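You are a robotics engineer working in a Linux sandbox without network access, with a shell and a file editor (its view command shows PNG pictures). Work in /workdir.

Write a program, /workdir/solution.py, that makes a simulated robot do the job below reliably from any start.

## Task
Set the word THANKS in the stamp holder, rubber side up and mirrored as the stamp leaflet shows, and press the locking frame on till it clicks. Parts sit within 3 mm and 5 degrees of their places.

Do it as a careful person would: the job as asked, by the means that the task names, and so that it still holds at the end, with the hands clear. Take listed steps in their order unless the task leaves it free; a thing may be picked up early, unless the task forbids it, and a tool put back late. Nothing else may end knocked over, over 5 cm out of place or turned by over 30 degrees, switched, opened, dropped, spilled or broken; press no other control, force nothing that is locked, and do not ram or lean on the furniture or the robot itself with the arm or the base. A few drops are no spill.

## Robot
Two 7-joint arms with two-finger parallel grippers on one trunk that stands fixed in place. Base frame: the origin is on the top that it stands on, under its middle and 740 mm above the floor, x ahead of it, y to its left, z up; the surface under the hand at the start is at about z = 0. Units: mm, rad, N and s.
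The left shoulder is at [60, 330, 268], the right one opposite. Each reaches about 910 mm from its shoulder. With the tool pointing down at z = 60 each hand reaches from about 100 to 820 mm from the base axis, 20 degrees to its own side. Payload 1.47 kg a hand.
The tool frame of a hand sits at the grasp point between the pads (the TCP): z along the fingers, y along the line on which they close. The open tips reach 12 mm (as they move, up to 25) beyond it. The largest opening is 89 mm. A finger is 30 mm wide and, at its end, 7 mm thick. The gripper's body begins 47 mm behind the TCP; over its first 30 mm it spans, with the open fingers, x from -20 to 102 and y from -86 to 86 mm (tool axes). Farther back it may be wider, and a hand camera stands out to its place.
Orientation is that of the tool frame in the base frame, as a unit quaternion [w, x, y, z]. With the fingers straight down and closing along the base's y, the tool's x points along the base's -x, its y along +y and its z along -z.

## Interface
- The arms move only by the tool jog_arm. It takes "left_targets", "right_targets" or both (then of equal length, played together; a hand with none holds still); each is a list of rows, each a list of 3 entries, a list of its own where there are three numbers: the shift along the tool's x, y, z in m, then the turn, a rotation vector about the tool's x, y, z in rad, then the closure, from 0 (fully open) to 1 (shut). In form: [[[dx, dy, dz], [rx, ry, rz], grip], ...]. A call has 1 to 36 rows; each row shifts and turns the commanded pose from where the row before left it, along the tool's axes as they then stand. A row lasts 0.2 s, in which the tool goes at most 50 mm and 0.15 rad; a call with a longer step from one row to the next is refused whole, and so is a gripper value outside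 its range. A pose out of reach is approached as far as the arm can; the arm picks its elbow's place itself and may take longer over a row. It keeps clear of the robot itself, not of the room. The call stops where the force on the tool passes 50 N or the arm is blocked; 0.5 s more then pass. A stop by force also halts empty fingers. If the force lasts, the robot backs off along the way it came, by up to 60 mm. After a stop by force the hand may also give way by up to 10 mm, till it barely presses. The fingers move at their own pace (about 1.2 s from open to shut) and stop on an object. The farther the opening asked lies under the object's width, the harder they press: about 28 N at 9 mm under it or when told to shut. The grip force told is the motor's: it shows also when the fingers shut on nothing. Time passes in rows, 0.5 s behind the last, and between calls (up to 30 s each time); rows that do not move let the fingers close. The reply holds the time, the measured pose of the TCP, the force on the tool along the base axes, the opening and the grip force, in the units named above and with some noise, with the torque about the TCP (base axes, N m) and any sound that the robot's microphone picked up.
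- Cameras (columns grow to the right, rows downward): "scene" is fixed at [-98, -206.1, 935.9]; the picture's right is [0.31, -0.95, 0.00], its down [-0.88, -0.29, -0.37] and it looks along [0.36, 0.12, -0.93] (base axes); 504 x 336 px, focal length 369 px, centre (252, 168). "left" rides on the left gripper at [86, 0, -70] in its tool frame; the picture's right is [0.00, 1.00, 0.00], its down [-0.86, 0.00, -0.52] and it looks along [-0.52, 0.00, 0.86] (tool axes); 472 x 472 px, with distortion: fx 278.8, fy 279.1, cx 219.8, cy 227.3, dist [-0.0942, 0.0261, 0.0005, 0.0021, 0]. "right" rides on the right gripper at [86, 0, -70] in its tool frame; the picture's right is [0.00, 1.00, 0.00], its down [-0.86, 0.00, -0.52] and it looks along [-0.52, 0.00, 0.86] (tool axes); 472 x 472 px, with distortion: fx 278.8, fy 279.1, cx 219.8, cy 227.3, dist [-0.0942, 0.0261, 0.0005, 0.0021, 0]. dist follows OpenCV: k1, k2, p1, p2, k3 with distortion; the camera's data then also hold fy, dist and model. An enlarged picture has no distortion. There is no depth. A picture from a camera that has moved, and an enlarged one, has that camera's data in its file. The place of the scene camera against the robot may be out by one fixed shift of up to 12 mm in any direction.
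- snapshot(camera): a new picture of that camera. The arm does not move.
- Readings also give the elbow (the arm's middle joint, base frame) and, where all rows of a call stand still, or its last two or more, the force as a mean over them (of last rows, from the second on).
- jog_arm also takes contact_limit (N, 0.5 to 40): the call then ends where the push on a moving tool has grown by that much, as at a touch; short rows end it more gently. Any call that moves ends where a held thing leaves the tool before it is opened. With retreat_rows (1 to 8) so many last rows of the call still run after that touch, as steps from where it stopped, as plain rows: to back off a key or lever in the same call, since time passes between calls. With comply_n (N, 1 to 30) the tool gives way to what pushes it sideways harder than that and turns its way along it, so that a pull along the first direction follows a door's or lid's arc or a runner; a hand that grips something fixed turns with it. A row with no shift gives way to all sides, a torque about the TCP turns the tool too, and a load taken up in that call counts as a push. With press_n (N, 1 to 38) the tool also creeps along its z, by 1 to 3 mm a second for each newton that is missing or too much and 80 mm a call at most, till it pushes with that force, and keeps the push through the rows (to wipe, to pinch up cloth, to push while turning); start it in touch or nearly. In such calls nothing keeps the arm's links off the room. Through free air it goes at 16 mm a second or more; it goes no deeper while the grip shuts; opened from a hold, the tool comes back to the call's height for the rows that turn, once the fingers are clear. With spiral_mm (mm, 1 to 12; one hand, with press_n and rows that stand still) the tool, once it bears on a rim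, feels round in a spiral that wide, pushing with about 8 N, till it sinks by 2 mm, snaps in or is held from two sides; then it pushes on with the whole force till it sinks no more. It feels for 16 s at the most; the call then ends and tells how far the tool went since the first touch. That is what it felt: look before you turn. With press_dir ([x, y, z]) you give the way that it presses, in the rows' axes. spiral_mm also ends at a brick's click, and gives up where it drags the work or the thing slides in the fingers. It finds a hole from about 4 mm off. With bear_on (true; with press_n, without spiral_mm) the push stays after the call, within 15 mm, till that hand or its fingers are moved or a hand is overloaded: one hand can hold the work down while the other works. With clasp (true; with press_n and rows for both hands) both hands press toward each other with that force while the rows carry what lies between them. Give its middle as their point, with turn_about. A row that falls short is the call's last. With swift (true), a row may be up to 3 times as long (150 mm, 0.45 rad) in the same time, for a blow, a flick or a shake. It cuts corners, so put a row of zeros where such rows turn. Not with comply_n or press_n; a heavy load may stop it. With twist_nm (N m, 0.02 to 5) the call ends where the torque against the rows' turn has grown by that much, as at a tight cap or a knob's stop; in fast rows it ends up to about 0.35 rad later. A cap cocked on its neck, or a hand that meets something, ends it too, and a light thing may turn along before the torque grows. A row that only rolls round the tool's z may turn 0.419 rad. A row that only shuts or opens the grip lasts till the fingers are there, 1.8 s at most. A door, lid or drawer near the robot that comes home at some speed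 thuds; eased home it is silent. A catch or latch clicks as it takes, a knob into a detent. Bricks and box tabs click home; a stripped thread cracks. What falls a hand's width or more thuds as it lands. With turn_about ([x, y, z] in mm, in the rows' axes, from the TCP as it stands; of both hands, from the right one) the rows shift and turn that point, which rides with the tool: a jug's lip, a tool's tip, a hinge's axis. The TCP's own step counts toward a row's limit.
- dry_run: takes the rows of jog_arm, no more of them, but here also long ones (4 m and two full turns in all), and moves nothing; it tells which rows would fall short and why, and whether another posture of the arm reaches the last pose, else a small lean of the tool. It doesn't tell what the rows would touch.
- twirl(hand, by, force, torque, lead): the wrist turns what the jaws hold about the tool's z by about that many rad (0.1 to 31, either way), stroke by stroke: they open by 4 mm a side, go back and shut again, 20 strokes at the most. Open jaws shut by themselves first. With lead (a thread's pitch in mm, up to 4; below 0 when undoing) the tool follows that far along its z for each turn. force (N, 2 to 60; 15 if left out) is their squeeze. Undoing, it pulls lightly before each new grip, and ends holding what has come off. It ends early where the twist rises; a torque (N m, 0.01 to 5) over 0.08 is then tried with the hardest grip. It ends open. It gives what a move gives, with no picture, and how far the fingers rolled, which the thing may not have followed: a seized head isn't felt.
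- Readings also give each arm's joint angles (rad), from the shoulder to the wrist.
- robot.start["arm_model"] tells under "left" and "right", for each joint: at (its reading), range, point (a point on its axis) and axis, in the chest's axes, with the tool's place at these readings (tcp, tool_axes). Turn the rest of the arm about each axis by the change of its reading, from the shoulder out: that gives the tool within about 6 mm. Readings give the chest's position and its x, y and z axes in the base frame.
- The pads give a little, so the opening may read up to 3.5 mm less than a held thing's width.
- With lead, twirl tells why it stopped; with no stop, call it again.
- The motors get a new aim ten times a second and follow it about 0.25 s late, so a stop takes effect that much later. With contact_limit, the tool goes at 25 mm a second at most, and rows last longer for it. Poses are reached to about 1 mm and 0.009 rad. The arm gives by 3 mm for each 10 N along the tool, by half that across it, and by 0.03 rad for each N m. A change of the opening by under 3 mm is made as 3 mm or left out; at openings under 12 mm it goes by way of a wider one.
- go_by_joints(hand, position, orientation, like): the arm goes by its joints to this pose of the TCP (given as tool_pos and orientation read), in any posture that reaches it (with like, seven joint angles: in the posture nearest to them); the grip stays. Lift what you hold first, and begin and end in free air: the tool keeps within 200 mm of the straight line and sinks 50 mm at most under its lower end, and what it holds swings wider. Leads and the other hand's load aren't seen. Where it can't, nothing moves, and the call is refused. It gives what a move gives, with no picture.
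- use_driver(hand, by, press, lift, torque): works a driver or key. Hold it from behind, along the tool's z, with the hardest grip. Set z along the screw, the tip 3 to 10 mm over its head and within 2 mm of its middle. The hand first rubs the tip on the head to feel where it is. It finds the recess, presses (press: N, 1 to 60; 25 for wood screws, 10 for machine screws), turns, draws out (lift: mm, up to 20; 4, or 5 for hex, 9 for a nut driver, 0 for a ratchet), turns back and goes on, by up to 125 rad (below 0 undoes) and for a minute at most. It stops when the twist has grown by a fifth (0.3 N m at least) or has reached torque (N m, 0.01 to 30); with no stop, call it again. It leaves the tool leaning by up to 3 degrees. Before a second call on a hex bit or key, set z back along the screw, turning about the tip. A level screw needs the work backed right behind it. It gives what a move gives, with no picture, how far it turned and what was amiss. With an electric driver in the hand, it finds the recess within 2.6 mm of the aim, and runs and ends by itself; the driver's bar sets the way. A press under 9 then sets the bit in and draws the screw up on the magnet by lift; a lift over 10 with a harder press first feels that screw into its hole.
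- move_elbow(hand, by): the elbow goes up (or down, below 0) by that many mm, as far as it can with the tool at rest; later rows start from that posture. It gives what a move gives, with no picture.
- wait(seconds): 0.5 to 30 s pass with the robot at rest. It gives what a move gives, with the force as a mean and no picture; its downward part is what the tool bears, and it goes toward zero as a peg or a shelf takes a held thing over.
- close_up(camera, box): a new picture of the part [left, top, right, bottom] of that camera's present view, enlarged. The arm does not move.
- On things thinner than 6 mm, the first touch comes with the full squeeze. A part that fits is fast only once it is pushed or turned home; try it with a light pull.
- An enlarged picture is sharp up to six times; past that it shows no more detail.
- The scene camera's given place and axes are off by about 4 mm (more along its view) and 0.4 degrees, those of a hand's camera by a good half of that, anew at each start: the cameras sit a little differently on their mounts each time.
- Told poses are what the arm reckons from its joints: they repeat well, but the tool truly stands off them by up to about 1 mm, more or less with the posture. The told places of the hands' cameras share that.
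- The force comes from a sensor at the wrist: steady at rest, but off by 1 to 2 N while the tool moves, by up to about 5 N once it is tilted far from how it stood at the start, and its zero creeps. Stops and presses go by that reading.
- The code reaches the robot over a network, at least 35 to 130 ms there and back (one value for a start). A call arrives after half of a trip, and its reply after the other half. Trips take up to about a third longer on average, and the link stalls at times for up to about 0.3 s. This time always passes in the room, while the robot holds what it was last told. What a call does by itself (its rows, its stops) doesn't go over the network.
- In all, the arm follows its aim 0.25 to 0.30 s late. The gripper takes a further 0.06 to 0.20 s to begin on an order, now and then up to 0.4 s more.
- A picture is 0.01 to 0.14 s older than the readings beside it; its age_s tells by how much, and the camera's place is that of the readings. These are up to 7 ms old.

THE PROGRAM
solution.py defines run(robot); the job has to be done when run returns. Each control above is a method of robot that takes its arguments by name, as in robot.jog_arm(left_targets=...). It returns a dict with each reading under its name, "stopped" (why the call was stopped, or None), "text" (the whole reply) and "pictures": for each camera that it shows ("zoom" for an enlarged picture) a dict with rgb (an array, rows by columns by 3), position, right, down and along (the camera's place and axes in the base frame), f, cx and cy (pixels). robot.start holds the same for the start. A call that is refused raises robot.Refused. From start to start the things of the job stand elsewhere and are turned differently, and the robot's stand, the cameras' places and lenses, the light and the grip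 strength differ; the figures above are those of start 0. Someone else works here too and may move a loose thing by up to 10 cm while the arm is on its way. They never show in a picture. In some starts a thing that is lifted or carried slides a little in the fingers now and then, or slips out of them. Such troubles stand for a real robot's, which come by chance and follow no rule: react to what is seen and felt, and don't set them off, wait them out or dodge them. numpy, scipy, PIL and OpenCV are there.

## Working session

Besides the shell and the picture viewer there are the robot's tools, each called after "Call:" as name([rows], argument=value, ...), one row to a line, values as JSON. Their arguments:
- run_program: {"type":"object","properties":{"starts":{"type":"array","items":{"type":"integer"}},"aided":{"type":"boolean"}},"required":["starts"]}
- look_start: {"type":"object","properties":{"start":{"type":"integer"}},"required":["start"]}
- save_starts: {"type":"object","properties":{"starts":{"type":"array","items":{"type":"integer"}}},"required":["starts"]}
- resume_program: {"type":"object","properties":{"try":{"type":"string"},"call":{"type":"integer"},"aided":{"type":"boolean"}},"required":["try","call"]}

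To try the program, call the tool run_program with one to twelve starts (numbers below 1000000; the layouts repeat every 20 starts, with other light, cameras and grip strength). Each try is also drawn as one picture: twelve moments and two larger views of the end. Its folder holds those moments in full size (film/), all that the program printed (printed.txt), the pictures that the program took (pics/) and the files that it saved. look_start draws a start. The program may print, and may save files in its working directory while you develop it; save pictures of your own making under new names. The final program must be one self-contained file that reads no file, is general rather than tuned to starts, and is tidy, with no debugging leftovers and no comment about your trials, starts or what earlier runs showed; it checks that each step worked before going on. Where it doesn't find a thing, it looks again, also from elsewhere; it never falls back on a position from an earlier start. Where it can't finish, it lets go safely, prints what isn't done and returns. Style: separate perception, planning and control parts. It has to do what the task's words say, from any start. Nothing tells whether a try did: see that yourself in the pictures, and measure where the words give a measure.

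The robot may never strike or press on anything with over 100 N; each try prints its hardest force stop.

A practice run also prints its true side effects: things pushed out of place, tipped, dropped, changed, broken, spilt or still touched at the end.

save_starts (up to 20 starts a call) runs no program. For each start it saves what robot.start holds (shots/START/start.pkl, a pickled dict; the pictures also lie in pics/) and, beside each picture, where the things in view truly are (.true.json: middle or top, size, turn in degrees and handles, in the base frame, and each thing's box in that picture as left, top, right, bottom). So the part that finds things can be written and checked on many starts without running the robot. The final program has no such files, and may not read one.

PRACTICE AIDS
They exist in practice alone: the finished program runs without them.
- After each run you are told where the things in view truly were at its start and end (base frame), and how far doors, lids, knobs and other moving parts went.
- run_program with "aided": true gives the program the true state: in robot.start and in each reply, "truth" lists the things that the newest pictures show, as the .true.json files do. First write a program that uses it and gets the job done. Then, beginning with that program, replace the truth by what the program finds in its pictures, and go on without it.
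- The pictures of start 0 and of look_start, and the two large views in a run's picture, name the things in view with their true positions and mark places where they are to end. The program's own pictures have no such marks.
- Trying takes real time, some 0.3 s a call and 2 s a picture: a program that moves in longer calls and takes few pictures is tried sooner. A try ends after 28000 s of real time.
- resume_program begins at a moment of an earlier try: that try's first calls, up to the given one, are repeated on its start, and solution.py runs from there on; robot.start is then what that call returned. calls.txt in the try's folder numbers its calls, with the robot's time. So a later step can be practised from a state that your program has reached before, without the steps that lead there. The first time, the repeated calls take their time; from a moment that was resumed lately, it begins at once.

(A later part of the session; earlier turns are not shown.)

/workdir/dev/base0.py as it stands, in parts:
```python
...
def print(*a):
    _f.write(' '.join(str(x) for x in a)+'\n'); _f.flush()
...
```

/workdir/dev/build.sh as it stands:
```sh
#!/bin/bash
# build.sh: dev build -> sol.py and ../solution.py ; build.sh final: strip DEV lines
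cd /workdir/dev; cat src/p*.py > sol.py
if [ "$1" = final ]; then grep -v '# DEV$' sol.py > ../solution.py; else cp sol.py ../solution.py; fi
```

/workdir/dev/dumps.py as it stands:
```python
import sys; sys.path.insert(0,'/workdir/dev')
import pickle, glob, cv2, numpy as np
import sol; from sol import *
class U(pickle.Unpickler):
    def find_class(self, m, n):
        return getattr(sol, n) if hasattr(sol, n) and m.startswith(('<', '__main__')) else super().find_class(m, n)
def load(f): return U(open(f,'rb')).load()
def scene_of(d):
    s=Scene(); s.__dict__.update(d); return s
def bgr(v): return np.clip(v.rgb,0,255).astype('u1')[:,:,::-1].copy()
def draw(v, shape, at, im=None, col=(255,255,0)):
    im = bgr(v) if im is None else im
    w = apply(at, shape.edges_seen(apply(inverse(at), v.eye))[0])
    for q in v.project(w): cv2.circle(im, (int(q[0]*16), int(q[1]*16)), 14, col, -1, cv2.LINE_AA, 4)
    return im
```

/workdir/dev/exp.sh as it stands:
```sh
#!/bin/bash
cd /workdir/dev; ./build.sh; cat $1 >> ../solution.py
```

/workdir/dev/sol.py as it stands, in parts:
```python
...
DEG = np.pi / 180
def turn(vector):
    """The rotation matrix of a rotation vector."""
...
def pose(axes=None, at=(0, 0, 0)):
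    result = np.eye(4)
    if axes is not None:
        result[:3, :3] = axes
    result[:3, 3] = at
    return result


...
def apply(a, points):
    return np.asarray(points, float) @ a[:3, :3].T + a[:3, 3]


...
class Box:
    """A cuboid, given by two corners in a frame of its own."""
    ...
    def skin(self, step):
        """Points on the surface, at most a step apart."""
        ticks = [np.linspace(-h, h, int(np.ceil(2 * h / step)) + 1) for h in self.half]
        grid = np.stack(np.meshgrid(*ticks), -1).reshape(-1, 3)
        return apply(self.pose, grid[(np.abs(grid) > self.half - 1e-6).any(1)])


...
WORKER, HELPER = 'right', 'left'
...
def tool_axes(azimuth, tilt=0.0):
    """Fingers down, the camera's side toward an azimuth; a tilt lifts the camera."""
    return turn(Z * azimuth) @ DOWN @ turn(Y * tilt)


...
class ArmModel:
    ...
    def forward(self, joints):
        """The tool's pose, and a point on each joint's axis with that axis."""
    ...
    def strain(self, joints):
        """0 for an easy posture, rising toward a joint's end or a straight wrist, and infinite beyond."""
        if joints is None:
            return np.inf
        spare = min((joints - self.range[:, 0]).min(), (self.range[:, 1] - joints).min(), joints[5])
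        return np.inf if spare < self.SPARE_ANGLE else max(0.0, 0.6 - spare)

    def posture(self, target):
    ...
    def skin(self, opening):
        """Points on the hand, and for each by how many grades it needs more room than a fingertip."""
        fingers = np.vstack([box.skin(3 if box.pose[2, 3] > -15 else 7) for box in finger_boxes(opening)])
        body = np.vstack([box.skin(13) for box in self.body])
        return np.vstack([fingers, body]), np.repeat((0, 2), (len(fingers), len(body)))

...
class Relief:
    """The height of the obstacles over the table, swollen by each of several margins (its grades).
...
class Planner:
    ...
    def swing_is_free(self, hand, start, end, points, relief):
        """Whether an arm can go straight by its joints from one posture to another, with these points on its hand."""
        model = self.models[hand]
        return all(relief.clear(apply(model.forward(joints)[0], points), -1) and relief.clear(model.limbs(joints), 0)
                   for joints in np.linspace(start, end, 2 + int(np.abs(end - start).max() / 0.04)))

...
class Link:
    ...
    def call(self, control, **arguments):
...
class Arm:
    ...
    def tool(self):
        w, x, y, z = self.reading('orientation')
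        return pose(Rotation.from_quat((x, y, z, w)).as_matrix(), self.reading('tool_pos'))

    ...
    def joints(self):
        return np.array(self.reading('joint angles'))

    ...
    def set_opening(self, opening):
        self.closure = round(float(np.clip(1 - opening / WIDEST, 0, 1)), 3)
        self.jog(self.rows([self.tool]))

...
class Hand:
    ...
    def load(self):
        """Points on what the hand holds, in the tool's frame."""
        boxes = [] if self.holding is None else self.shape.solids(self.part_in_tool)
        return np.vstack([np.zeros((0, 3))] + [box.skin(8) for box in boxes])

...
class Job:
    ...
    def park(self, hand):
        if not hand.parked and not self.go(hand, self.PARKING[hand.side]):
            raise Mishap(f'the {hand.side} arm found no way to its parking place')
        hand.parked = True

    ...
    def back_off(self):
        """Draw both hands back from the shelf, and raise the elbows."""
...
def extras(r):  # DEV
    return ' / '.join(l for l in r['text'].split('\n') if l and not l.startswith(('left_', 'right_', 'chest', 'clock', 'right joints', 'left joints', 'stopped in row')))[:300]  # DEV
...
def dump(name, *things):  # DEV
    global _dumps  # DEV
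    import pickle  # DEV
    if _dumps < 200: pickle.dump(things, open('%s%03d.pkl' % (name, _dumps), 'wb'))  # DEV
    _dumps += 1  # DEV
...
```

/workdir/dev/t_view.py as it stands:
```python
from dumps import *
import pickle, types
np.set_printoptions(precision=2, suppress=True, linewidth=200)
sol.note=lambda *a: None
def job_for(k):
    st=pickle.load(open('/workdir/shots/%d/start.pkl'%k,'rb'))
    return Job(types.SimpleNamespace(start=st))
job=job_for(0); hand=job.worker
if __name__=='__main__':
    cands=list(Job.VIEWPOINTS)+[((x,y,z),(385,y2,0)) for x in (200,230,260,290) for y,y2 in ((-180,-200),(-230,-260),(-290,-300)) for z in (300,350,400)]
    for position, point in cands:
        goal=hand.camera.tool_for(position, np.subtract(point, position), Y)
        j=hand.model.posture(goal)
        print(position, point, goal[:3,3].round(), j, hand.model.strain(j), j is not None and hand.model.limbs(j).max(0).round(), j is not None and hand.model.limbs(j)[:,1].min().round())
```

View /workdir/runs/035_start51/film.png

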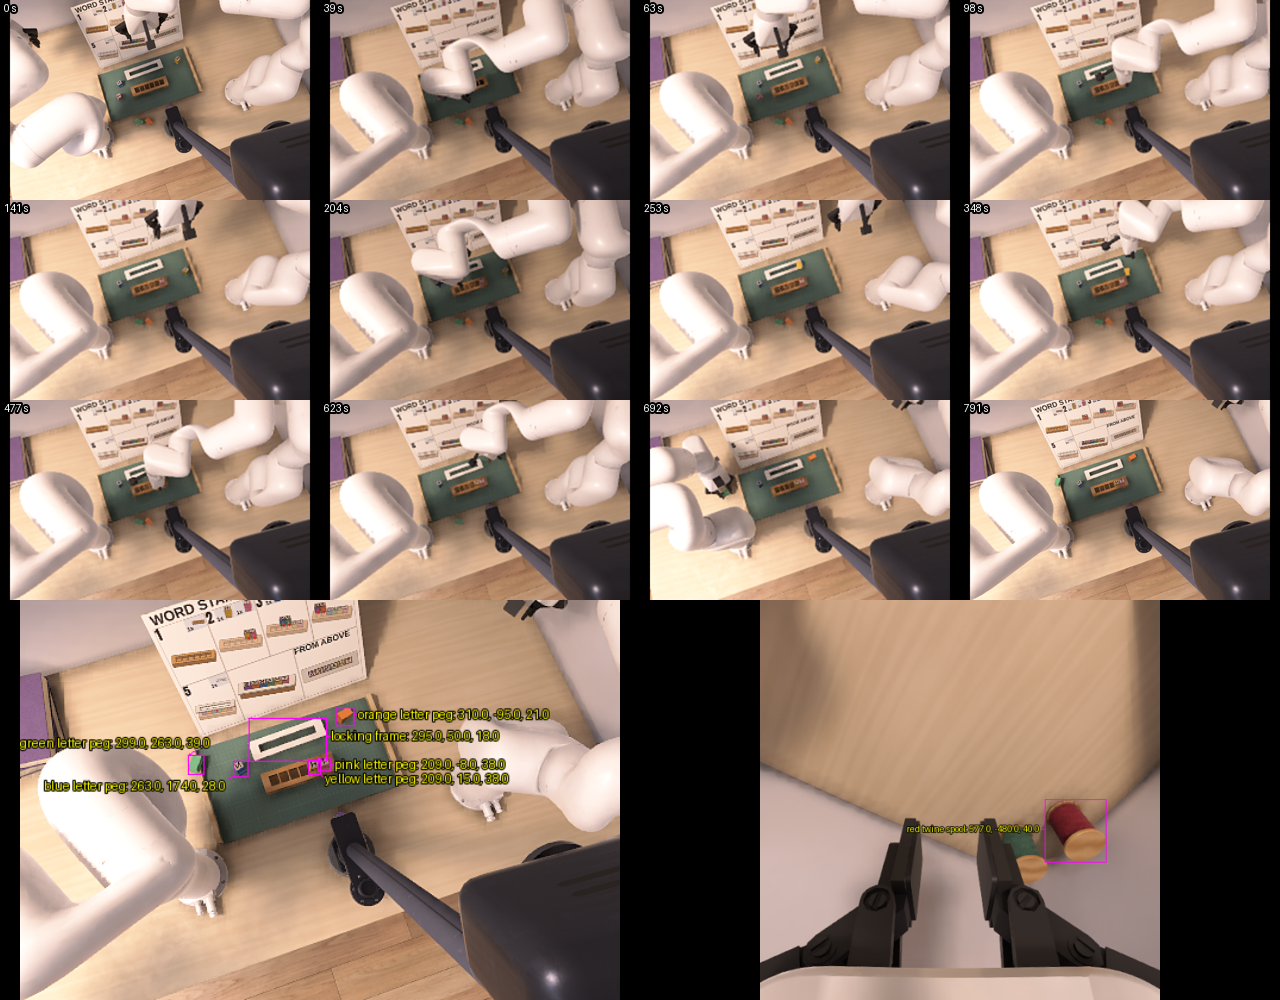

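```bash
cd /workdir/dev; cat > x_swing.py <<'E'

def run(robot):
    import pickle
    job = Job(robot); job.back_off(); job.park(job.hands[HELPER])
    hand = job.worker; arm = hand.arm; model = hand.model
    arm.set_opening(30)
    relief = Relief([Box((-100, -600, 0), (700, 600, 100))], [(m, r - 12, t) for m, r, t in job.planner.columns])
    points = model.skin(30)[0]
    rng = np.random.default_rng(int(abs(arm.tool[1, 3] * 10)))
    data = []
    while len(data) < 450:
        kind = rng.random()
        if kind < 0.25:
            q = arm.joints.copy(); q[6] = rng.uniform(-2.8, 2.8)
        else:
            lean = turn(Z * rng.uniform(0, 7)) @ X * (0 if kind < 0.6 else rng.uniform(0, 55) * DEG)
            at = pose(turn(lean) @ tool_axes(rng.uniform(0, 7)), (rng.uniform(130, 420), rng.uniform(-350, 350), rng.uniform(140, 340)))
            q = model.posture(at)
            if np.isinf(model.strain(q)): continue
        if not job.planner.swing_is_free('right', arm.joints, q, points, relief):
            if rng.random() > 0.002: continue
            q = model.posture(pose(tool_axes(2), (260, 0, 220)))
        at = model.forward(q)[0]
        q0, t0 = arm.joints, job.link.readings['clock']
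        x, y, z, w = Rotation.from_matrix(at[:3, :3]).as_quat().tolist()
        try:
            r = job.link.call('go_by_joints', hand='right', position=at[:3, 3].tolist(), orientation=[w, x, y, z], like=q.tolist())
            data.append((q0, q, arm.joints, r['clock'] - t0, r['stopped'], extras(r)))
        except Refusal as e:
            data.append((q0, q, None, 0, 'declined', str(e)))
            job.link.call('wait', seconds=0.5)
        if len(data) % 10 == 0: pickle.dump(data, open('swings.pkl', 'wb'))
E
./exp.sh x_swing.py
```

```text
(no output)
```

Call:
run_program(starts=[0,7], aided=true)

```text
start 0: the program ran to its end; ended at 1307 s after 482 calls; force stops 5, the hardest at 74 N; side effects: none; picture: runs/036_start0/film.png
truly, at the start (base frame, mm): pink letter peg middle [160.0, -160.0, 28.0], turned -108.0 degrees; yellow letter peg middle [291.0, -236.0, 18.0], turned 148.0 degrees; green letter peg middle [196.0, -110.0, 28.0], turned 7.0 degrees; blue letter peg middle [115.0, 30.0, 28.0], turned -9.0 degrees; orange letter peg middle [152.0, 72.0, 28.0], turned -5.0 degrees; purple letter peg middle [145.0, 128.0, 28.0], turned -120.0 degrees; locking frame middle [295.0, 0.0, 18.0], turned -88.0 degrees; stamp leaflet middle [479.0, 55.0, 133.0], turned -88.0 degrees; stamp holder middle [209.0, 0.0, 21.0], turned -90.0 degrees; stamp project board middle [227.0, 0.0, 14.0], turned -90.0 degrees; red twine spool middle [577.0, -530.0, 40.0], turned 90.0 degrees
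truly, at the end (base frame, mm): pink letter peg middle [160.0, -160.0, 28.0], turned -108.0 degrees; yellow letter peg middle [291.0, -236.0, 18.0], turned 148.0 degrees; green letter peg middle [203.0, -146.0, 21.0], turned 9.0 degrees; orange letter peg middle [57.0, 76.0, 10.0], turned 120.0 degrees; purple letter peg middle [76.0, 180.0, 11.0], turned -148.0 degrees; locking frame middle [301.0, -4.0, 20.0], turned -90.0 degrees; red twine spool middle [577.0, -530.0, 40.0], turned 90.0 degrees; stamp leaflet middle [399.0, 2.0, 40.0], turned -113.0 degrees; stamp project board middle [227.0, 0.0, 14.0], turned -90.0 degrees; stamp holder middle [210.0, 0.0, 21.0], turned -90.0 degrees

start 7: the program ran to its end; ended at 1380 s after 482 calls; force stops 0; side effects: none; picture: runs/036_start7/film.png
truly, at the start (base frame, mm): pink letter peg middle [270.0, 173.0, 28.0], turned -62.0 degrees; yellow letter peg middle [333.0, -173.0, 28.0], turned 109.0 degrees; green letter peg middle [70.0, 63.0, 11.0], turned -105.0 degrees; blue letter peg middle [129.0, 152.0, 28.0], turned 24.0 degrees; orange letter peg middle [65.0, -51.0, 11.0], turned 132.0 degrees; purple letter peg middle [142.0, -110.0, 28.0], turned -14.0 degrees; locking frame middle [305.0, -29.0, 18.0], turned -108.0 degrees; stamp leaflet middle [489.0, -46.0, 133.0], turned -87.0 degrees; stamp holder middle [209.0, 0.0, 21.0], turned -90.0 degrees; stamp project board middle [227.0, 0.0, 14.0], turned -90.0 degrees; purple scrapbook album middle [517.0, 575.0, 48.0], turned -95.0 degrees; grey scrapbook album middle [517.0, 575.0, 16.0], turned -87.0 degrees
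truly, at the end (base frame, mm): pink letter peg middle [270.0, 173.0, 28.0], turned -62.0 degrees; yellow letter peg middle [333.0, -173.0, 28.0], turned 109.0 degrees; green letter peg middle [70.0, 63.0, 11.0], turned -105.0 degrees; blue letter peg middle [129.0, 152.0, 28.0], turned 24.0 degrees; orange letter peg middle [65.0, -51.0, 11.0], turned 132.0 degrees; purple letter peg middle [142.0, -110.0, 28.0], turned -14.0 degrees; locking frame middle [305.0, -29.0, 18.0], turned -108.0 degrees; stamp holder middle [209.0, 0.0, 21.0], turned -90.0 degrees; stamp project board middle [227.0, 0.0, 14.0], turned -90.0 degrees; stamp leaflet middle [515.0, -25.0, 133.0], turned -87.0 degrees
```

```bash
cd /workdir/dev; cat > t_sw2.py <<'E'
from t_view import *
import pickle
m=hand.model
D=[d for k in (0,7) for d in pickle.load(open('/workdir/runs/036_start%d/swings.pkl'%k,'rb'))]
def dev(q0,q1):
    P=np.array([m.forward(q)[0][:3,3] for q in np.linspace(q0,q1,25)])
    L=np.linspace(P[0],P[-1],25)
    return np.linalg.norm(P-L,axis=1).max(), min(P[0,2],P[-1,2])-P[:,2].min()
n=0
for q0,q1,qe,t,st,tx in D:
    mx=np.abs(q1-q0).max()
    res=t-(0.9+1.2*mx)
    if st or res>0.7 or np.abs(qe-q1).max()>0.35:
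        n+=1
        print(q0,q1,m.forward(q0)[0][:3,3].round(),m.forward(q1)[0][:3,3].round(),np.round(dev(q0,q1)),round(res,1),(st or '')[:20], '' if qe is None or np.abs(qe-q1).max()<0.35 else qe)
print(n,len(D))
E
python3 t_sw2.py
```

```text
[ 0.88 -0.36  0.08  2.41  0.02  1.09 -1.93] [ 1.4   0.31 -0.    1.75  0.    1.08  1.53] [266. -33. 225.] [155. 217. 191.] [29.  0.] -5.0 declined 
[ 1.08 -0.75  0.    2.61  0.    1.28 -1.59] [ 1.36  0.74 -0.    1.04  0.    1.36 -2.84] [186. -96. 250.] [199. 319. 208.] [85.  0.] -2.8 declined 
[ 1.09 -0.75 -0.01  2.6  -0.01  1.28 -2.4 ] [ 1.29  0.53 -0.    1.3   0.    1.31 -0.78] [186. -95. 250.] [232. 266. 232.] [62.  0.] -2.8 declined 
[ 0.99 -0.39  0.02  2.66  0.01  0.87 -0.03] [ 1.32  0.47 -0.    1.22  0.26  1.25 -1.37] [233. -55. 151.] [171. 316. 324.] [47.  0.] -2.6 declined 
[ 0.76 -1.42 -0.02  2.95 -0.35  1.15 -1.85] [ 1.03 -0.27 -0.    2.34 -0.    1.07 -0.97] [ 276. -217.  278.] [260.   0. 220.] [31.  0.] 1.0  
[ 0.88  0.65 -0.02  1.33  0.17  1.97 -2.29] [ 1.38  0.5  -0.    1.39  0.    1.26  2.01] [312.  33. 181.] [177. 271. 222.] [32.  5.] -6.1 declined 
[1.02 0.64 0.01 1.2  0.   1.3  0.92] [ 1.25 -0.27 -0.    2.49 -0.    0.92  1.58] [396. 219. 211.] [176.  18. 172.] [37.  0.] -0.4 stopped (right hand) 
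[ 1.26 -0.29  0.02  2.5   0.01  0.93 -2.75] [ 1.37  0.41 -0.    1.65 -0.1   1.72 -0.08] [164.  20. 177.] [171.  77. 182.] [6. 0.] -4.1 declined 
[ 0.45  0.18  0.11  1.98  0.02  1.3  -0.9 ] [ 1.06  0.07 -0.    2.15  0.    0.93  2.85] [418. -96. 163.] [288.  80. 166.] [15.  2.] -1.8 stopped (right hand) [ 0.73  0.1   0.12  2.08 -0.03  1.08  1.59]
[ 1.2   0.17  0.11  1.75 -0.02  1.22  0.71] [ 1.2   0.17  0.11  1.75 -0.02  1.22 -1.19] [198. 176. 255.] [198. 176. 255.] [0. 0.] -3.2 declined 
[ 0.99 -0.01  0.32  1.93  0.    1.22  1.01] [ 1.31  0.53 -0.    1.32  0.    1.3   1.28] [183. 129. 270.] [219. 270. 229.] [13.  0.] -1.6 declined 
[ 0.71  0.39 -0.03  1.68  0.92  1.2   1.49] [ 1.3   0.6  -0.    1.27  0.    1.27  0.39] [411. 158. 238.] [231. 282. 207.] [16.  4.] -2.2 declined 
[1.19 0.52 0.02 1.12 0.16 2.08 1.  ] [ 1.45  0.28 -0.    1.62 -0.65  1.41 -0.27] [188. 120. 305.] [262. 179. 284.] [28. 11.] -2.4 declined 
[ 0.94 -0.67  0.05  2.63  0.04  1.18  2.71] [ 1.31  0.37 -0.    1.47 -0.38  1.43 -2.75] [211. -92. 226.] [285. 183. 269.] [38.  0.] -7.5 declined 
[ 1.05  0.57  0.03  1.34 -0.02  1.23 -0.85] [ 1.05  0.57  0.03  1.34 -0.02  1.23  2.01] [358. 221. 200.] [358. 221. 200.] [0. 0.] 0.8  
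[ 1.08  0.56 -0.01  1.34  0.01  1.23  1.99] [ 1.36  0.27 -0.    1.54  0.    1.33  0.52] [358. 221. 201.] [177. 213. 284.] [10.  0.] -2.7 declined 
[ 0.68 -0.06  0.22  2.12  0.01  1.08  2.62] [ 1.32  0.59 -0.    0.91  0.    1.65  1.32] [336.  24. 222.] [216. 268. 340.] [40.  0.] -2.5 declined 
[ 0.68 -0.06  0.22  2.12  0.01  1.08  2.62] [ 1.38  0.78 -0.    1.04  0.04  1.27 -0.36] [336.  24. 222.] [183. 342. 187.] [50.  0.] -4.5 declined 
[ 1.25  0.57 -0.02  1.06  0.01  1.51  0.8 ] [ 1.25  0.57 -0.02  1.06  0.01  1.51 -1.12] [264. 260. 296.] [264. 260. 296.] [0. 0.] -3.2 declined 
[ 0.77 -0.15 -0.08  2.27 -0.02  1.03 -2.78] [ 1.42  0.59 -0.    1.06 -0.6   2.05 -2.12] [382. -68. 207.] [274. 136. 326.] [32.  0.] -2.4 declined 
[1.2  0.41 0.04 1.65 0.4  1.03 0.64] [ 1.13  0.74 -0.    1.26  0.31  1.    0.52] [191. 258. 191.] [311. 320. 155.] [5. 0.] 0.7  
[ 0.91 -0.87 -0.04  2.95 -0.45  0.71 -2.77] [ 1.35  0.15 -0.    1.93  0.    1.06 -1.25] [ 288. -120.  198.] [173. 165. 205.] [49.  0.] -0.4 stopped (right hand) 
[ 0.89 -0.01 -0.05  2.15 -0.3   1.26 -2.38] [ 1.3   0.63 -0.    1.    0.    1.51  2.81] [369. -79. 189.] [231. 285. 284.] [50.  0.] -7.1 declined 
[ 0.79  0.48 -0.01  1.67  0.52  1.61  2.76] [ 0.91 -0.17 -0.    2.41  0.62  0.77  0.61] [294.  74. 164.] [279.  59. 198.] [15.  0.] -1.8 stopped (right hand) [0.96 0.23 0.09 1.87 0.03 1.28 2.36]
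[0.96 0.23 0.09 1.87 0.03 1.28 2.36] [ 1.31  0.63 -0.    0.9   0.    1.61  0.41] [288.  81. 179.] [221. 279. 319.] [26.  0.] -3.2 declined 
[0.96 0.23 0.09 1.88 0.03 1.27 2.35] [ 1.22  0.62 -0.    1.22  0.    1.3  -2.53] [287.  79. 177.] [278. 271. 214.] [12.  0.] -4.3 stopped (right hand) [1.   0.29 0.06 1.75 0.01 1.28 1.5 ]
[ 1.13  0.22 -0.02  1.59  0.16  1.62  0.72] [ 1.26  0.09 -0.    2.13  0.    0.92  2.11] [231. 107. 278.] [207. 121. 163.] [9. 0.] -0.6 stopped (right hand) [ 1.23  0.13 -0.04  1.88  0.06  1.24  1.64]
[ 1.2   0.2   0.04  1.78 -0.02  1.16  0.45] [ 1.23 -0.14 -0.    2.46 -0.24  0.82 -1.51] [234. 173. 237.] [221.  30. 146.] [7. 0.] -2.1 stopped (right hand) [ 1.2   0.19  0.05  1.77 -0.03  1.17  0.42]
[ 0.65 -0.25 -0.02  2.28 -0.    1.11 -2.64] [ 1.26  0.8  -0.    1.15  0.53  1.25  2.51] [379. -96. 234.] [165. 338. 159.] [76.  0.] -7.1 declined 
[ 1.27 -0.09  0.02  1.95 -0.07  1.39 -1.26] [ 1.46  0.51 -0.    1.55 -0.83  1.41 -0.77] [196.  74. 289.] [291. 202. 213.] [15.  0.] -1.8 declined 
[ 0.66  0.08 -0.06  2.02 -0.1   1.35 -2.62] [ 1.35  0.81 -0.    1.02  0.    1.31  2.06] [ 409. -117.  192.] [208. 329. 173.] [76.  0.] -6.5 declined 
[ 0.59 -0.26 -0.01  2.54  0.52  0.71 -1.6 ] [ 1.33  0.79 -0.    1.12  0.    1.24 -0.3 ] [370. -64. 178.] [220. 320. 152.] [67.  0.] -2.6 declined 
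[1.11 0.19 0.04 1.87 0.1  1.05 1.22] [ 1.22  0.23 -0.    1.64  0.    1.27 -0.81] [258. 162. 209.] [247. 182. 265.] [2. 0.] -3.3 declined 
[ 1.32  0.42 -0.02  1.59 -0.23  0.8   0.97] [ 1.32  0.42 -0.02  1.59 -0.23  0.8  -1.38] [268. 301. 232.] [268. 301. 232.] [0. 0.] -3.7 declined 
[ 1.1   0.47  0.05  1.16 -0.26  1.91 -1.83] [ 1.37  0.37 -0.    1.77  0.04  1.49 -1.77] [330.  98. 314.] [140.  98. 149.] [20.  0.] -1.6 declined 
[ 1.19 -0.04  0.1   2.15  0.01  1.03 -1.4 ] [ 1.33  0.14 -0.    1.99  0.8   0.28 -1.31] [184. 103. 207.] [217. 296. 299.] [38.  0.] -1.8 declined 
[ 1.19 -0.04  0.1   2.15  0.01  1.03 -1.4 ] [ 1.38  0.56 -0.    0.99 -0.    1.6   2.79] [184. 102. 207.] [177. 274. 329.] [24.  0.] -5.9 declined 
[ 1.15  0.08  0.21  2.2  -0.02  0.87  0.03] [ 1.39  0.46 -0.    1.18 -0.    1.51  2.45] [159. 122. 145.] [167. 259. 317.] [21.  0.] -3.8 declined 
[ 1.15  0.08  0.21  2.2  -0.02  0.87  0.03] [ 1.32  0.34 -0.    1.54 -0.3   1.25  0.45] [159. 122. 145.] [263. 215. 262.] [10.  0.] -1.7 declined 
[ 0.82 -0.32 -0.    2.06 -0.    1.4  -0.94] [ 1.14  0.56 -0.    1.37 -0.05  1.15 -1.01] [325. -49. 335.] [334. 248. 199.] [38.  0.] 0.7  
[ 0.76 -0.32  0.    2.52  0.01  0.93 -0.94] [ 0.76 -0.32  0.    2.52  0.01  0.93 -1.44] [317. -83. 174.] [317. -83. 174.] [0. 0.] 0.7  
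[ 0.12 -1.27  0.03  2.93 -0.23  1.09  2.14] [ 1.25 -0.04 -0.    2.2  -0.81  1.38  1.18] [ 311. -339.  257.] [336. -19. 236.] [55.  0.] 0.7  
[ 0.95  0.34 -0.04  1.64  0.01  1.16  1.82] [ 1.21 -0.   -0.    2.01 -0.    1.14  1.69] [410. 121. 214.] [228. 110. 240.] [11.  0.] 0.8  
[ 1.08  0.    0.13  2.   -0.    1.14  1.69] [ 1.08  0.    0.13  2.   -0.    1.14  2.54] [229. 111. 241.] [229. 111. 241.] [0. 0.] 0.8  
[ 0.62 -0.38  0.02  2.45  0.01  1.08  1.42] [ 1.48  0.45 -0.    1.48 -0.8   1.07  1.28] [ 342. -119.  217.] [250. 307. 280.] [75.  0.] -2.1 declined 
[ 1.23  0.86 -0.03  0.96  0.02  1.32  0.86] [1.28 0.79 0.   0.9  0.1  1.35 0.37] [297. 311. 159.] [237. 342. 239.] [2. 0.] -1.5 declined 
[ 1.23  0.86 -0.02  0.96  0.02  1.32  0.86] [ 1.43  0.46 -0.    1.17 -0.    1.51  1.92] [296. 311. 160.] [145. 263. 318.] [11.  0.] -2.2 declined 
[ 1.24  0.09  0.17  1.9  -0.34  1.19 -0.44] [ 1.29  0.85 -0.    0.66 -0.    1.64  0.99] [204. 148. 249.] [245. 311. 275.] [26.  0.] -2.6 declined 
[ 1.22  0.59  0.02  1.03 -0.01  1.52  1.04] [ 1.4   0.54 -0.    1.04 -0.    1.56  2.18] [268. 263. 294.] [166. 277. 318.] [2. 0.] -2.3 declined 
[ 1.22  0.59  0.03  1.03 -0.02  1.52 -0.36] [ 1.22  0.59  0.03  1.03 -0.02  1.52 -1.49] [269. 263. 294.] [269. 263. 294.] [0. 0.] -2.3 declined 
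[ 1.03  0.19  0.03  1.92 -0.01  1.04  1.24] [ 1.41  0.2  -0.    1.92  0.09  0.68  0.7 ] [314. 118. 190.] [148. 259. 224.] [13.  0.] -1.5 declined 
[ 1.06 -0.17 -0.02  2.51  0.07  0.7  -2.82] [ 1.43  0.24 -0.    1.69 -0.    1.21  2.66] [258.  21. 145.] [137. 209. 247.] [21.  0.] -7.5 declined 
[ 1.16 -0.81  0.04  2.91  0.03  1.04  1.04] [1.38 0.92 0.   0.41 0.06 1.94 0.45] [ 148. -111.  156.] [165. 284. 304.] [116.   0.] -3.9 declined 
[ 1.1  -0.81  0.09  2.9   0.07  1.04  2.44] [ 1.32  0.22 -0.    1.57 -0.    1.35 -0.22] [ 148. -110.  157.] [194. 195. 295.] [38.  0.] -4.1 declined 
[ 0.37 -0.93  0.    2.59 -0.09  1.93  2.49] [ 1.34  0.22 -0.    1.68  0.22  0.92  1.24] [ 167. -314.  279.] [168. 277. 300.] [123.   0.] -2.4 declined 
[ 0.94 -0.76  0.05  2.79  0.04  1.12 -0.24] [ 1.39  0.18 -0.    1.85  0.05  1.28  0.22] [ 198. -118.  189.] [137. 144. 209.] [38.  0.] 0.8  
[ 0.48 -0.77  0.01  2.77  0.01  1.15  1.68] [ 1.31  0.23 -0.    1.51 -0.    1.4  -1.11] [ 284. -210.  198.] [201. 197. 313.] [75.  0.] -4.3 declined 
[ 0.48 -0.77  0.01  2.76  0.01  1.15  1.69] [-0.71 -1.1   0.    2.75  0.39  1.98 -0.04] [ 284. -210.  198.] [ 172. -298.  263.] [48.  0.] -3.0 declined 
[ 0.61 -0.74 -0.01  2.44 -0.01  1.44  0.32] [ 1.34  0.64 -0.    1.16 -0.    1.34  1.13] [ 280. -179.  307.] [208. 297. 222.] [104.   0.] -2.6 declined 
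[ 0.41 -0.48  0.    2.46  0.    1.17  0.68] [ 0.82 -0.11 -0.    2.11 -0.    1.14  0.23] [ 365. -198.  242.] [358.  -7. 245.] [15.  0.] 0.8  
[ 0.98  0.79  0.04  1.11 -0.03  1.24 -0.5 ] [ 1.36  0.42 -0.    1.71 -0.    1.02 -2.76] [416. 237. 154.] [183. 231. 154.] [18.  0.] -3.6 declined 
[ 0.95 -0.49  0.02  2.57  0.71  1.07 -0.02] [ 1.34  0.49 -0.    1.32 -0.    1.33 -0.18] [158.  18. 242.] [201. 265. 250.] [30.  0.] -2.4 declined 
[ 0.77 -1.    0.01  2.76  0.34  1.23  0.49] [-0.9  -0.89  0.    2.73  0.29  2.    0.19] [ 188. -107.  261.] [ 154. -331.  248.] [68. 16.] -2.9 declined 
[ 0.01 -0.4  -0.01  2.62  0.    0.92  0.5 ] [ 1.23  0.41 -0.    1.73 -0.    1.01  1.63] [ 391. -326.  165.] [252. 208. 152.] [112.   0.] 0.7  
[ 1.38 -0.05  0.14  2.32 -0.45  1.1   0.55] [ 0.96 -0.04 -0.    1.85 -0.28  1.58  0.63] [160.  47. 162.] [351. -36. 308.] [22.  0.] 0.9  
[ 1.14  0.15 -0.07  1.89  0.12  0.57  1.24] [ 1.42  0.25 -0.    1.72 -0.    1.17  0.97] [350. 225. 290.] [143. 208. 230.] [19.  0.] -1.6 declined 
[ 1.23  0.53  0.01  1.5  -0.01  1.1   1.07] [ 1.25  0.45 -0.    1.26  0.28  1.49  0.56] [261. 247. 163.] [182. 250. 299.] [7. 0.] -1.5 declined 
[ 0.27 -0.3  -0.02  2.34 -0.24  1.52  1.65] [ 1.11  0.24 -0.    1.69 -0.    1.21  0.67] [ 343. -318.  229.] [302. 157. 246.] [76.  0.] 0.7  
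[ 0.97  0.01  0.34  1.8  -0.01  1.33  1.45] [ 1.44  0.22 -0.    1.84 -0.03  1.1   1.38] [184. 136. 307.] [136. 190. 204.] [5. 0.] -1.5 declined 
[ 0.26 -0.36 -0.01  2.65  0.48  0.78  1.96] [ 0.85  0.15 -0.    1.84 -0.    1.15  2.4 ] [ 393. -189.  164.] [401.  57. 235.] [20.  0.] 0.7  
[ 1.06 -0.32 -0.01  2.07 -0.    1.38  0.98] [ 1.19  0.48 -0.    1.26 -0.    1.41  1.78] [253.   5. 330.] [288. 233. 279.] [25.  0.] 0.7  
[1.18 0.48 0.   1.25 0.   1.41 1.77] [ 1.18  0.48  0.    1.25  0.    1.41 -1.54] [288. 233. 279.] [288. 233. 279.] [0. 0.] -4.9 declined 
[ 0.93 -0.23  0.07  2.44  0.12  0.77  2.24] [ 1.38  0.51 -0.    1.04 -0.    1.6   0.08] [277.  28. 189.] [173. 265. 337.] [40.  0.] -3.5 declined 
73 900
```

```bash
cd /workdir/dev; grep -h "swing l" ../runs/036_start*/log.txt | cut -c1-150; cat > t_sw3.py <<'E'
from t_view import *
import pickle
m=hand.model; ml=job.hands['left'].model
D=[d for k in (0,7) for d in pickle.load(open('/workdir/runs/036_start%d/swings.pkl'%k,'rb'))]
ql=np.array([-1.96,-0.37,-0.07,2.11,-0.02,1.4,-2.02])
P=ml.forward(ql)[1]; print(P)
segs=[(P[0]*[1,1,0],P[0]),(P[0],P[2]),(P[2],P[3]),(P[3],P[4])]
def dseg(X,a,b):
    t=np.clip((X-a)@(b-a)/((b-a)@(b-a)),0,1); return np.linalg.norm(X-a-t[:,None]*(b-a),axis=1).min()
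skin,gr=m.skin(30)
cam=m.mount[:3,3]
out=[]
for q0,q1,qe,t,st,tx in D:
    f=[]
    for q in np.linspace(q0,q1,2+int(np.abs(q1-q0).max()/0.1)):
        T,p,_=m.forward(q)
        parts=[apply(T,skin[::5]),apply(T,cam[None]),apply(T,np.array([[0,0,z] for z in (0,-50,-100,-150)])),np.linspace(p[3],p[4],8),p[6][None]]
        f.append([[dseg(X,*s) for s in segs[:3]] for X in parts])
    out.append((np.min(f,0),st=='declined',q0,q1))
pickle.dump(out,open('/tmp/sw3.pkl','wb'))
F=np.array([o[0] for o in out]); y=np.array([o[1] for o in out])
for i,n in enumerate(('skin','cam','axis','fore','wrist')):
    print(n,'min accepted',F[~y,i].min(0).round(), 'p2',np.percentile(F[~y,i],2,axis=0).round())
print(np.sort(F[y,0].min(1)).round()); print(np.sort(F[~y,0].min(1))[:60].round())
for o in out:
    if o[1] and o[0][0].min()>90: print(o[0].min(1).round(), o[0][0].round(), o[2], o[3])
E
python3 t_sw3.py
```

```text
  swing l [289.9  98.9 328.9] q [ 0.8  -0.52 -0.01  2.24 -0.    1.43 -2.35] [ 0.01 -0.   -0.01  0.   -0.   -0.    0.01] None 
  swing l [269.3 420.3 229.6] q [-0.41 -0.91  0.    2.74  0.    1.31 -2.05] [-0.01 -0.    0.    0.    0.    0.   -0.  ] None 
  swing l [-109.7  659.7  329.6] q [-1.96 -0.37 -0.07  2.12 -0.03  1.39 -2.02] [ 0.09 -0.   -0.07  0.01 -0.03 -0.    0.03] None 
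  swing l [289.5 260.9 307.2] q [ 0.29 -0.84  0.    2.49 -0.    1.5  -2.85] [ 0. -0.  0.  0. -0.  0.  0.] None 
  swing l [-110.6  659.8  329.8] q [-1.96 -0.36 -0.07  2.11 -0.02  1.4  -2.02] [ 0.08  0.   -0.07 -0.   -0.02  0.    0.02] None 
[[  59.87  329.92  268.  ]
 [  59.87  329.92  268.  ]
 [ 100.09  231.91  541.2 ]
 [  78.16  275.7   560.1 ]
 [ -76.37  590.48  578.5 ]
 [ -76.37  590.48  578.5 ]
 [-109.    659.18  481.57]]
skin min accepted [74. 26. 33.] p2 [123.  53.  61.]
cam min accepted [104.  96. 163.] p2 [150. 117. 198.]
axis min accepted [149. 135. 137.] p2 [191. 148. 177.]
fore min accepted [267. 133. 133.] p2 [278. 148. 151.]
wrist min accepted [196. 135. 137.] p2 [220. 148. 177.]
[  2.   3.   3.   5.   5.   5.   7.   8.   9.  16.  17.  20.  22.  27.  28.  29.  29.  32.  32.  38.  39.  43.  43.  44.  44.  45.  45.  47.  48.  50.  56.  58.  59.  61.  61.  68.  68.  68.  68.
  72.  75.  78.  82.  85.  86.  95. 100. 107. 110. 361. 439.]
[26. 27. 31. 32. 34. 36. 36. 38. 38. 38. 41. 45. 48. 48. 50. 51. 51. 53. 54. 56. 58. 58. 60. 61. 61. 61. 61. 61. 61. 61. 61. 61. 61. 61. 63. 63. 63. 64. 64. 64. 65. 65. 66. 67. 67. 67. 67. 67. 68.
 68. 68. 69. 69. 69. 72. 72. 72. 72. 73. 73.]
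[100. 133. 176. 145. 176.] [155. 100. 100.] [ 1.25  0.57 -0.02  1.06  0.01  1.51  0.8 ] [ 1.25  0.57 -0.02  1.06  0.01  1.51 -1.12]
[ 95. 143. 183. 174. 183.] [154.  95.  96.] [1.11 0.19 0.04 1.87 0.1  1.05 1.22] [ 1.22  0.23 -0.    1.64  0.    1.27 -0.81]
[107. 244. 173. 137. 173.] [127. 107. 117.] [ 1.23  0.86 -0.03  0.96  0.02  1.32  0.86] [1.28 0.79 0.   0.9  0.1  1.35 0.37]
[439. 624. 515. 471. 515.] [518. 439. 439.] [ 0.48 -0.77  0.01  2.76  0.01  1.15  1.69] [-0.71 -1.1   0.    2.75  0.39  1.98 -0.04]
[361. 442. 426. 443. 426.] [417. 361. 366.] [ 0.77 -1.    0.01  2.76  0.34  1.23  0.49] [-0.9  -0.89  0.    2.73  0.29  2.    0.19]
[110. 139. 205. 175. 205.] [163. 110. 123.] [1.18 0.48 0.   1.25 0.   1.41 1.77] [ 1.18  0.48  0.    1.25  0.    1.41 -1.54]
```

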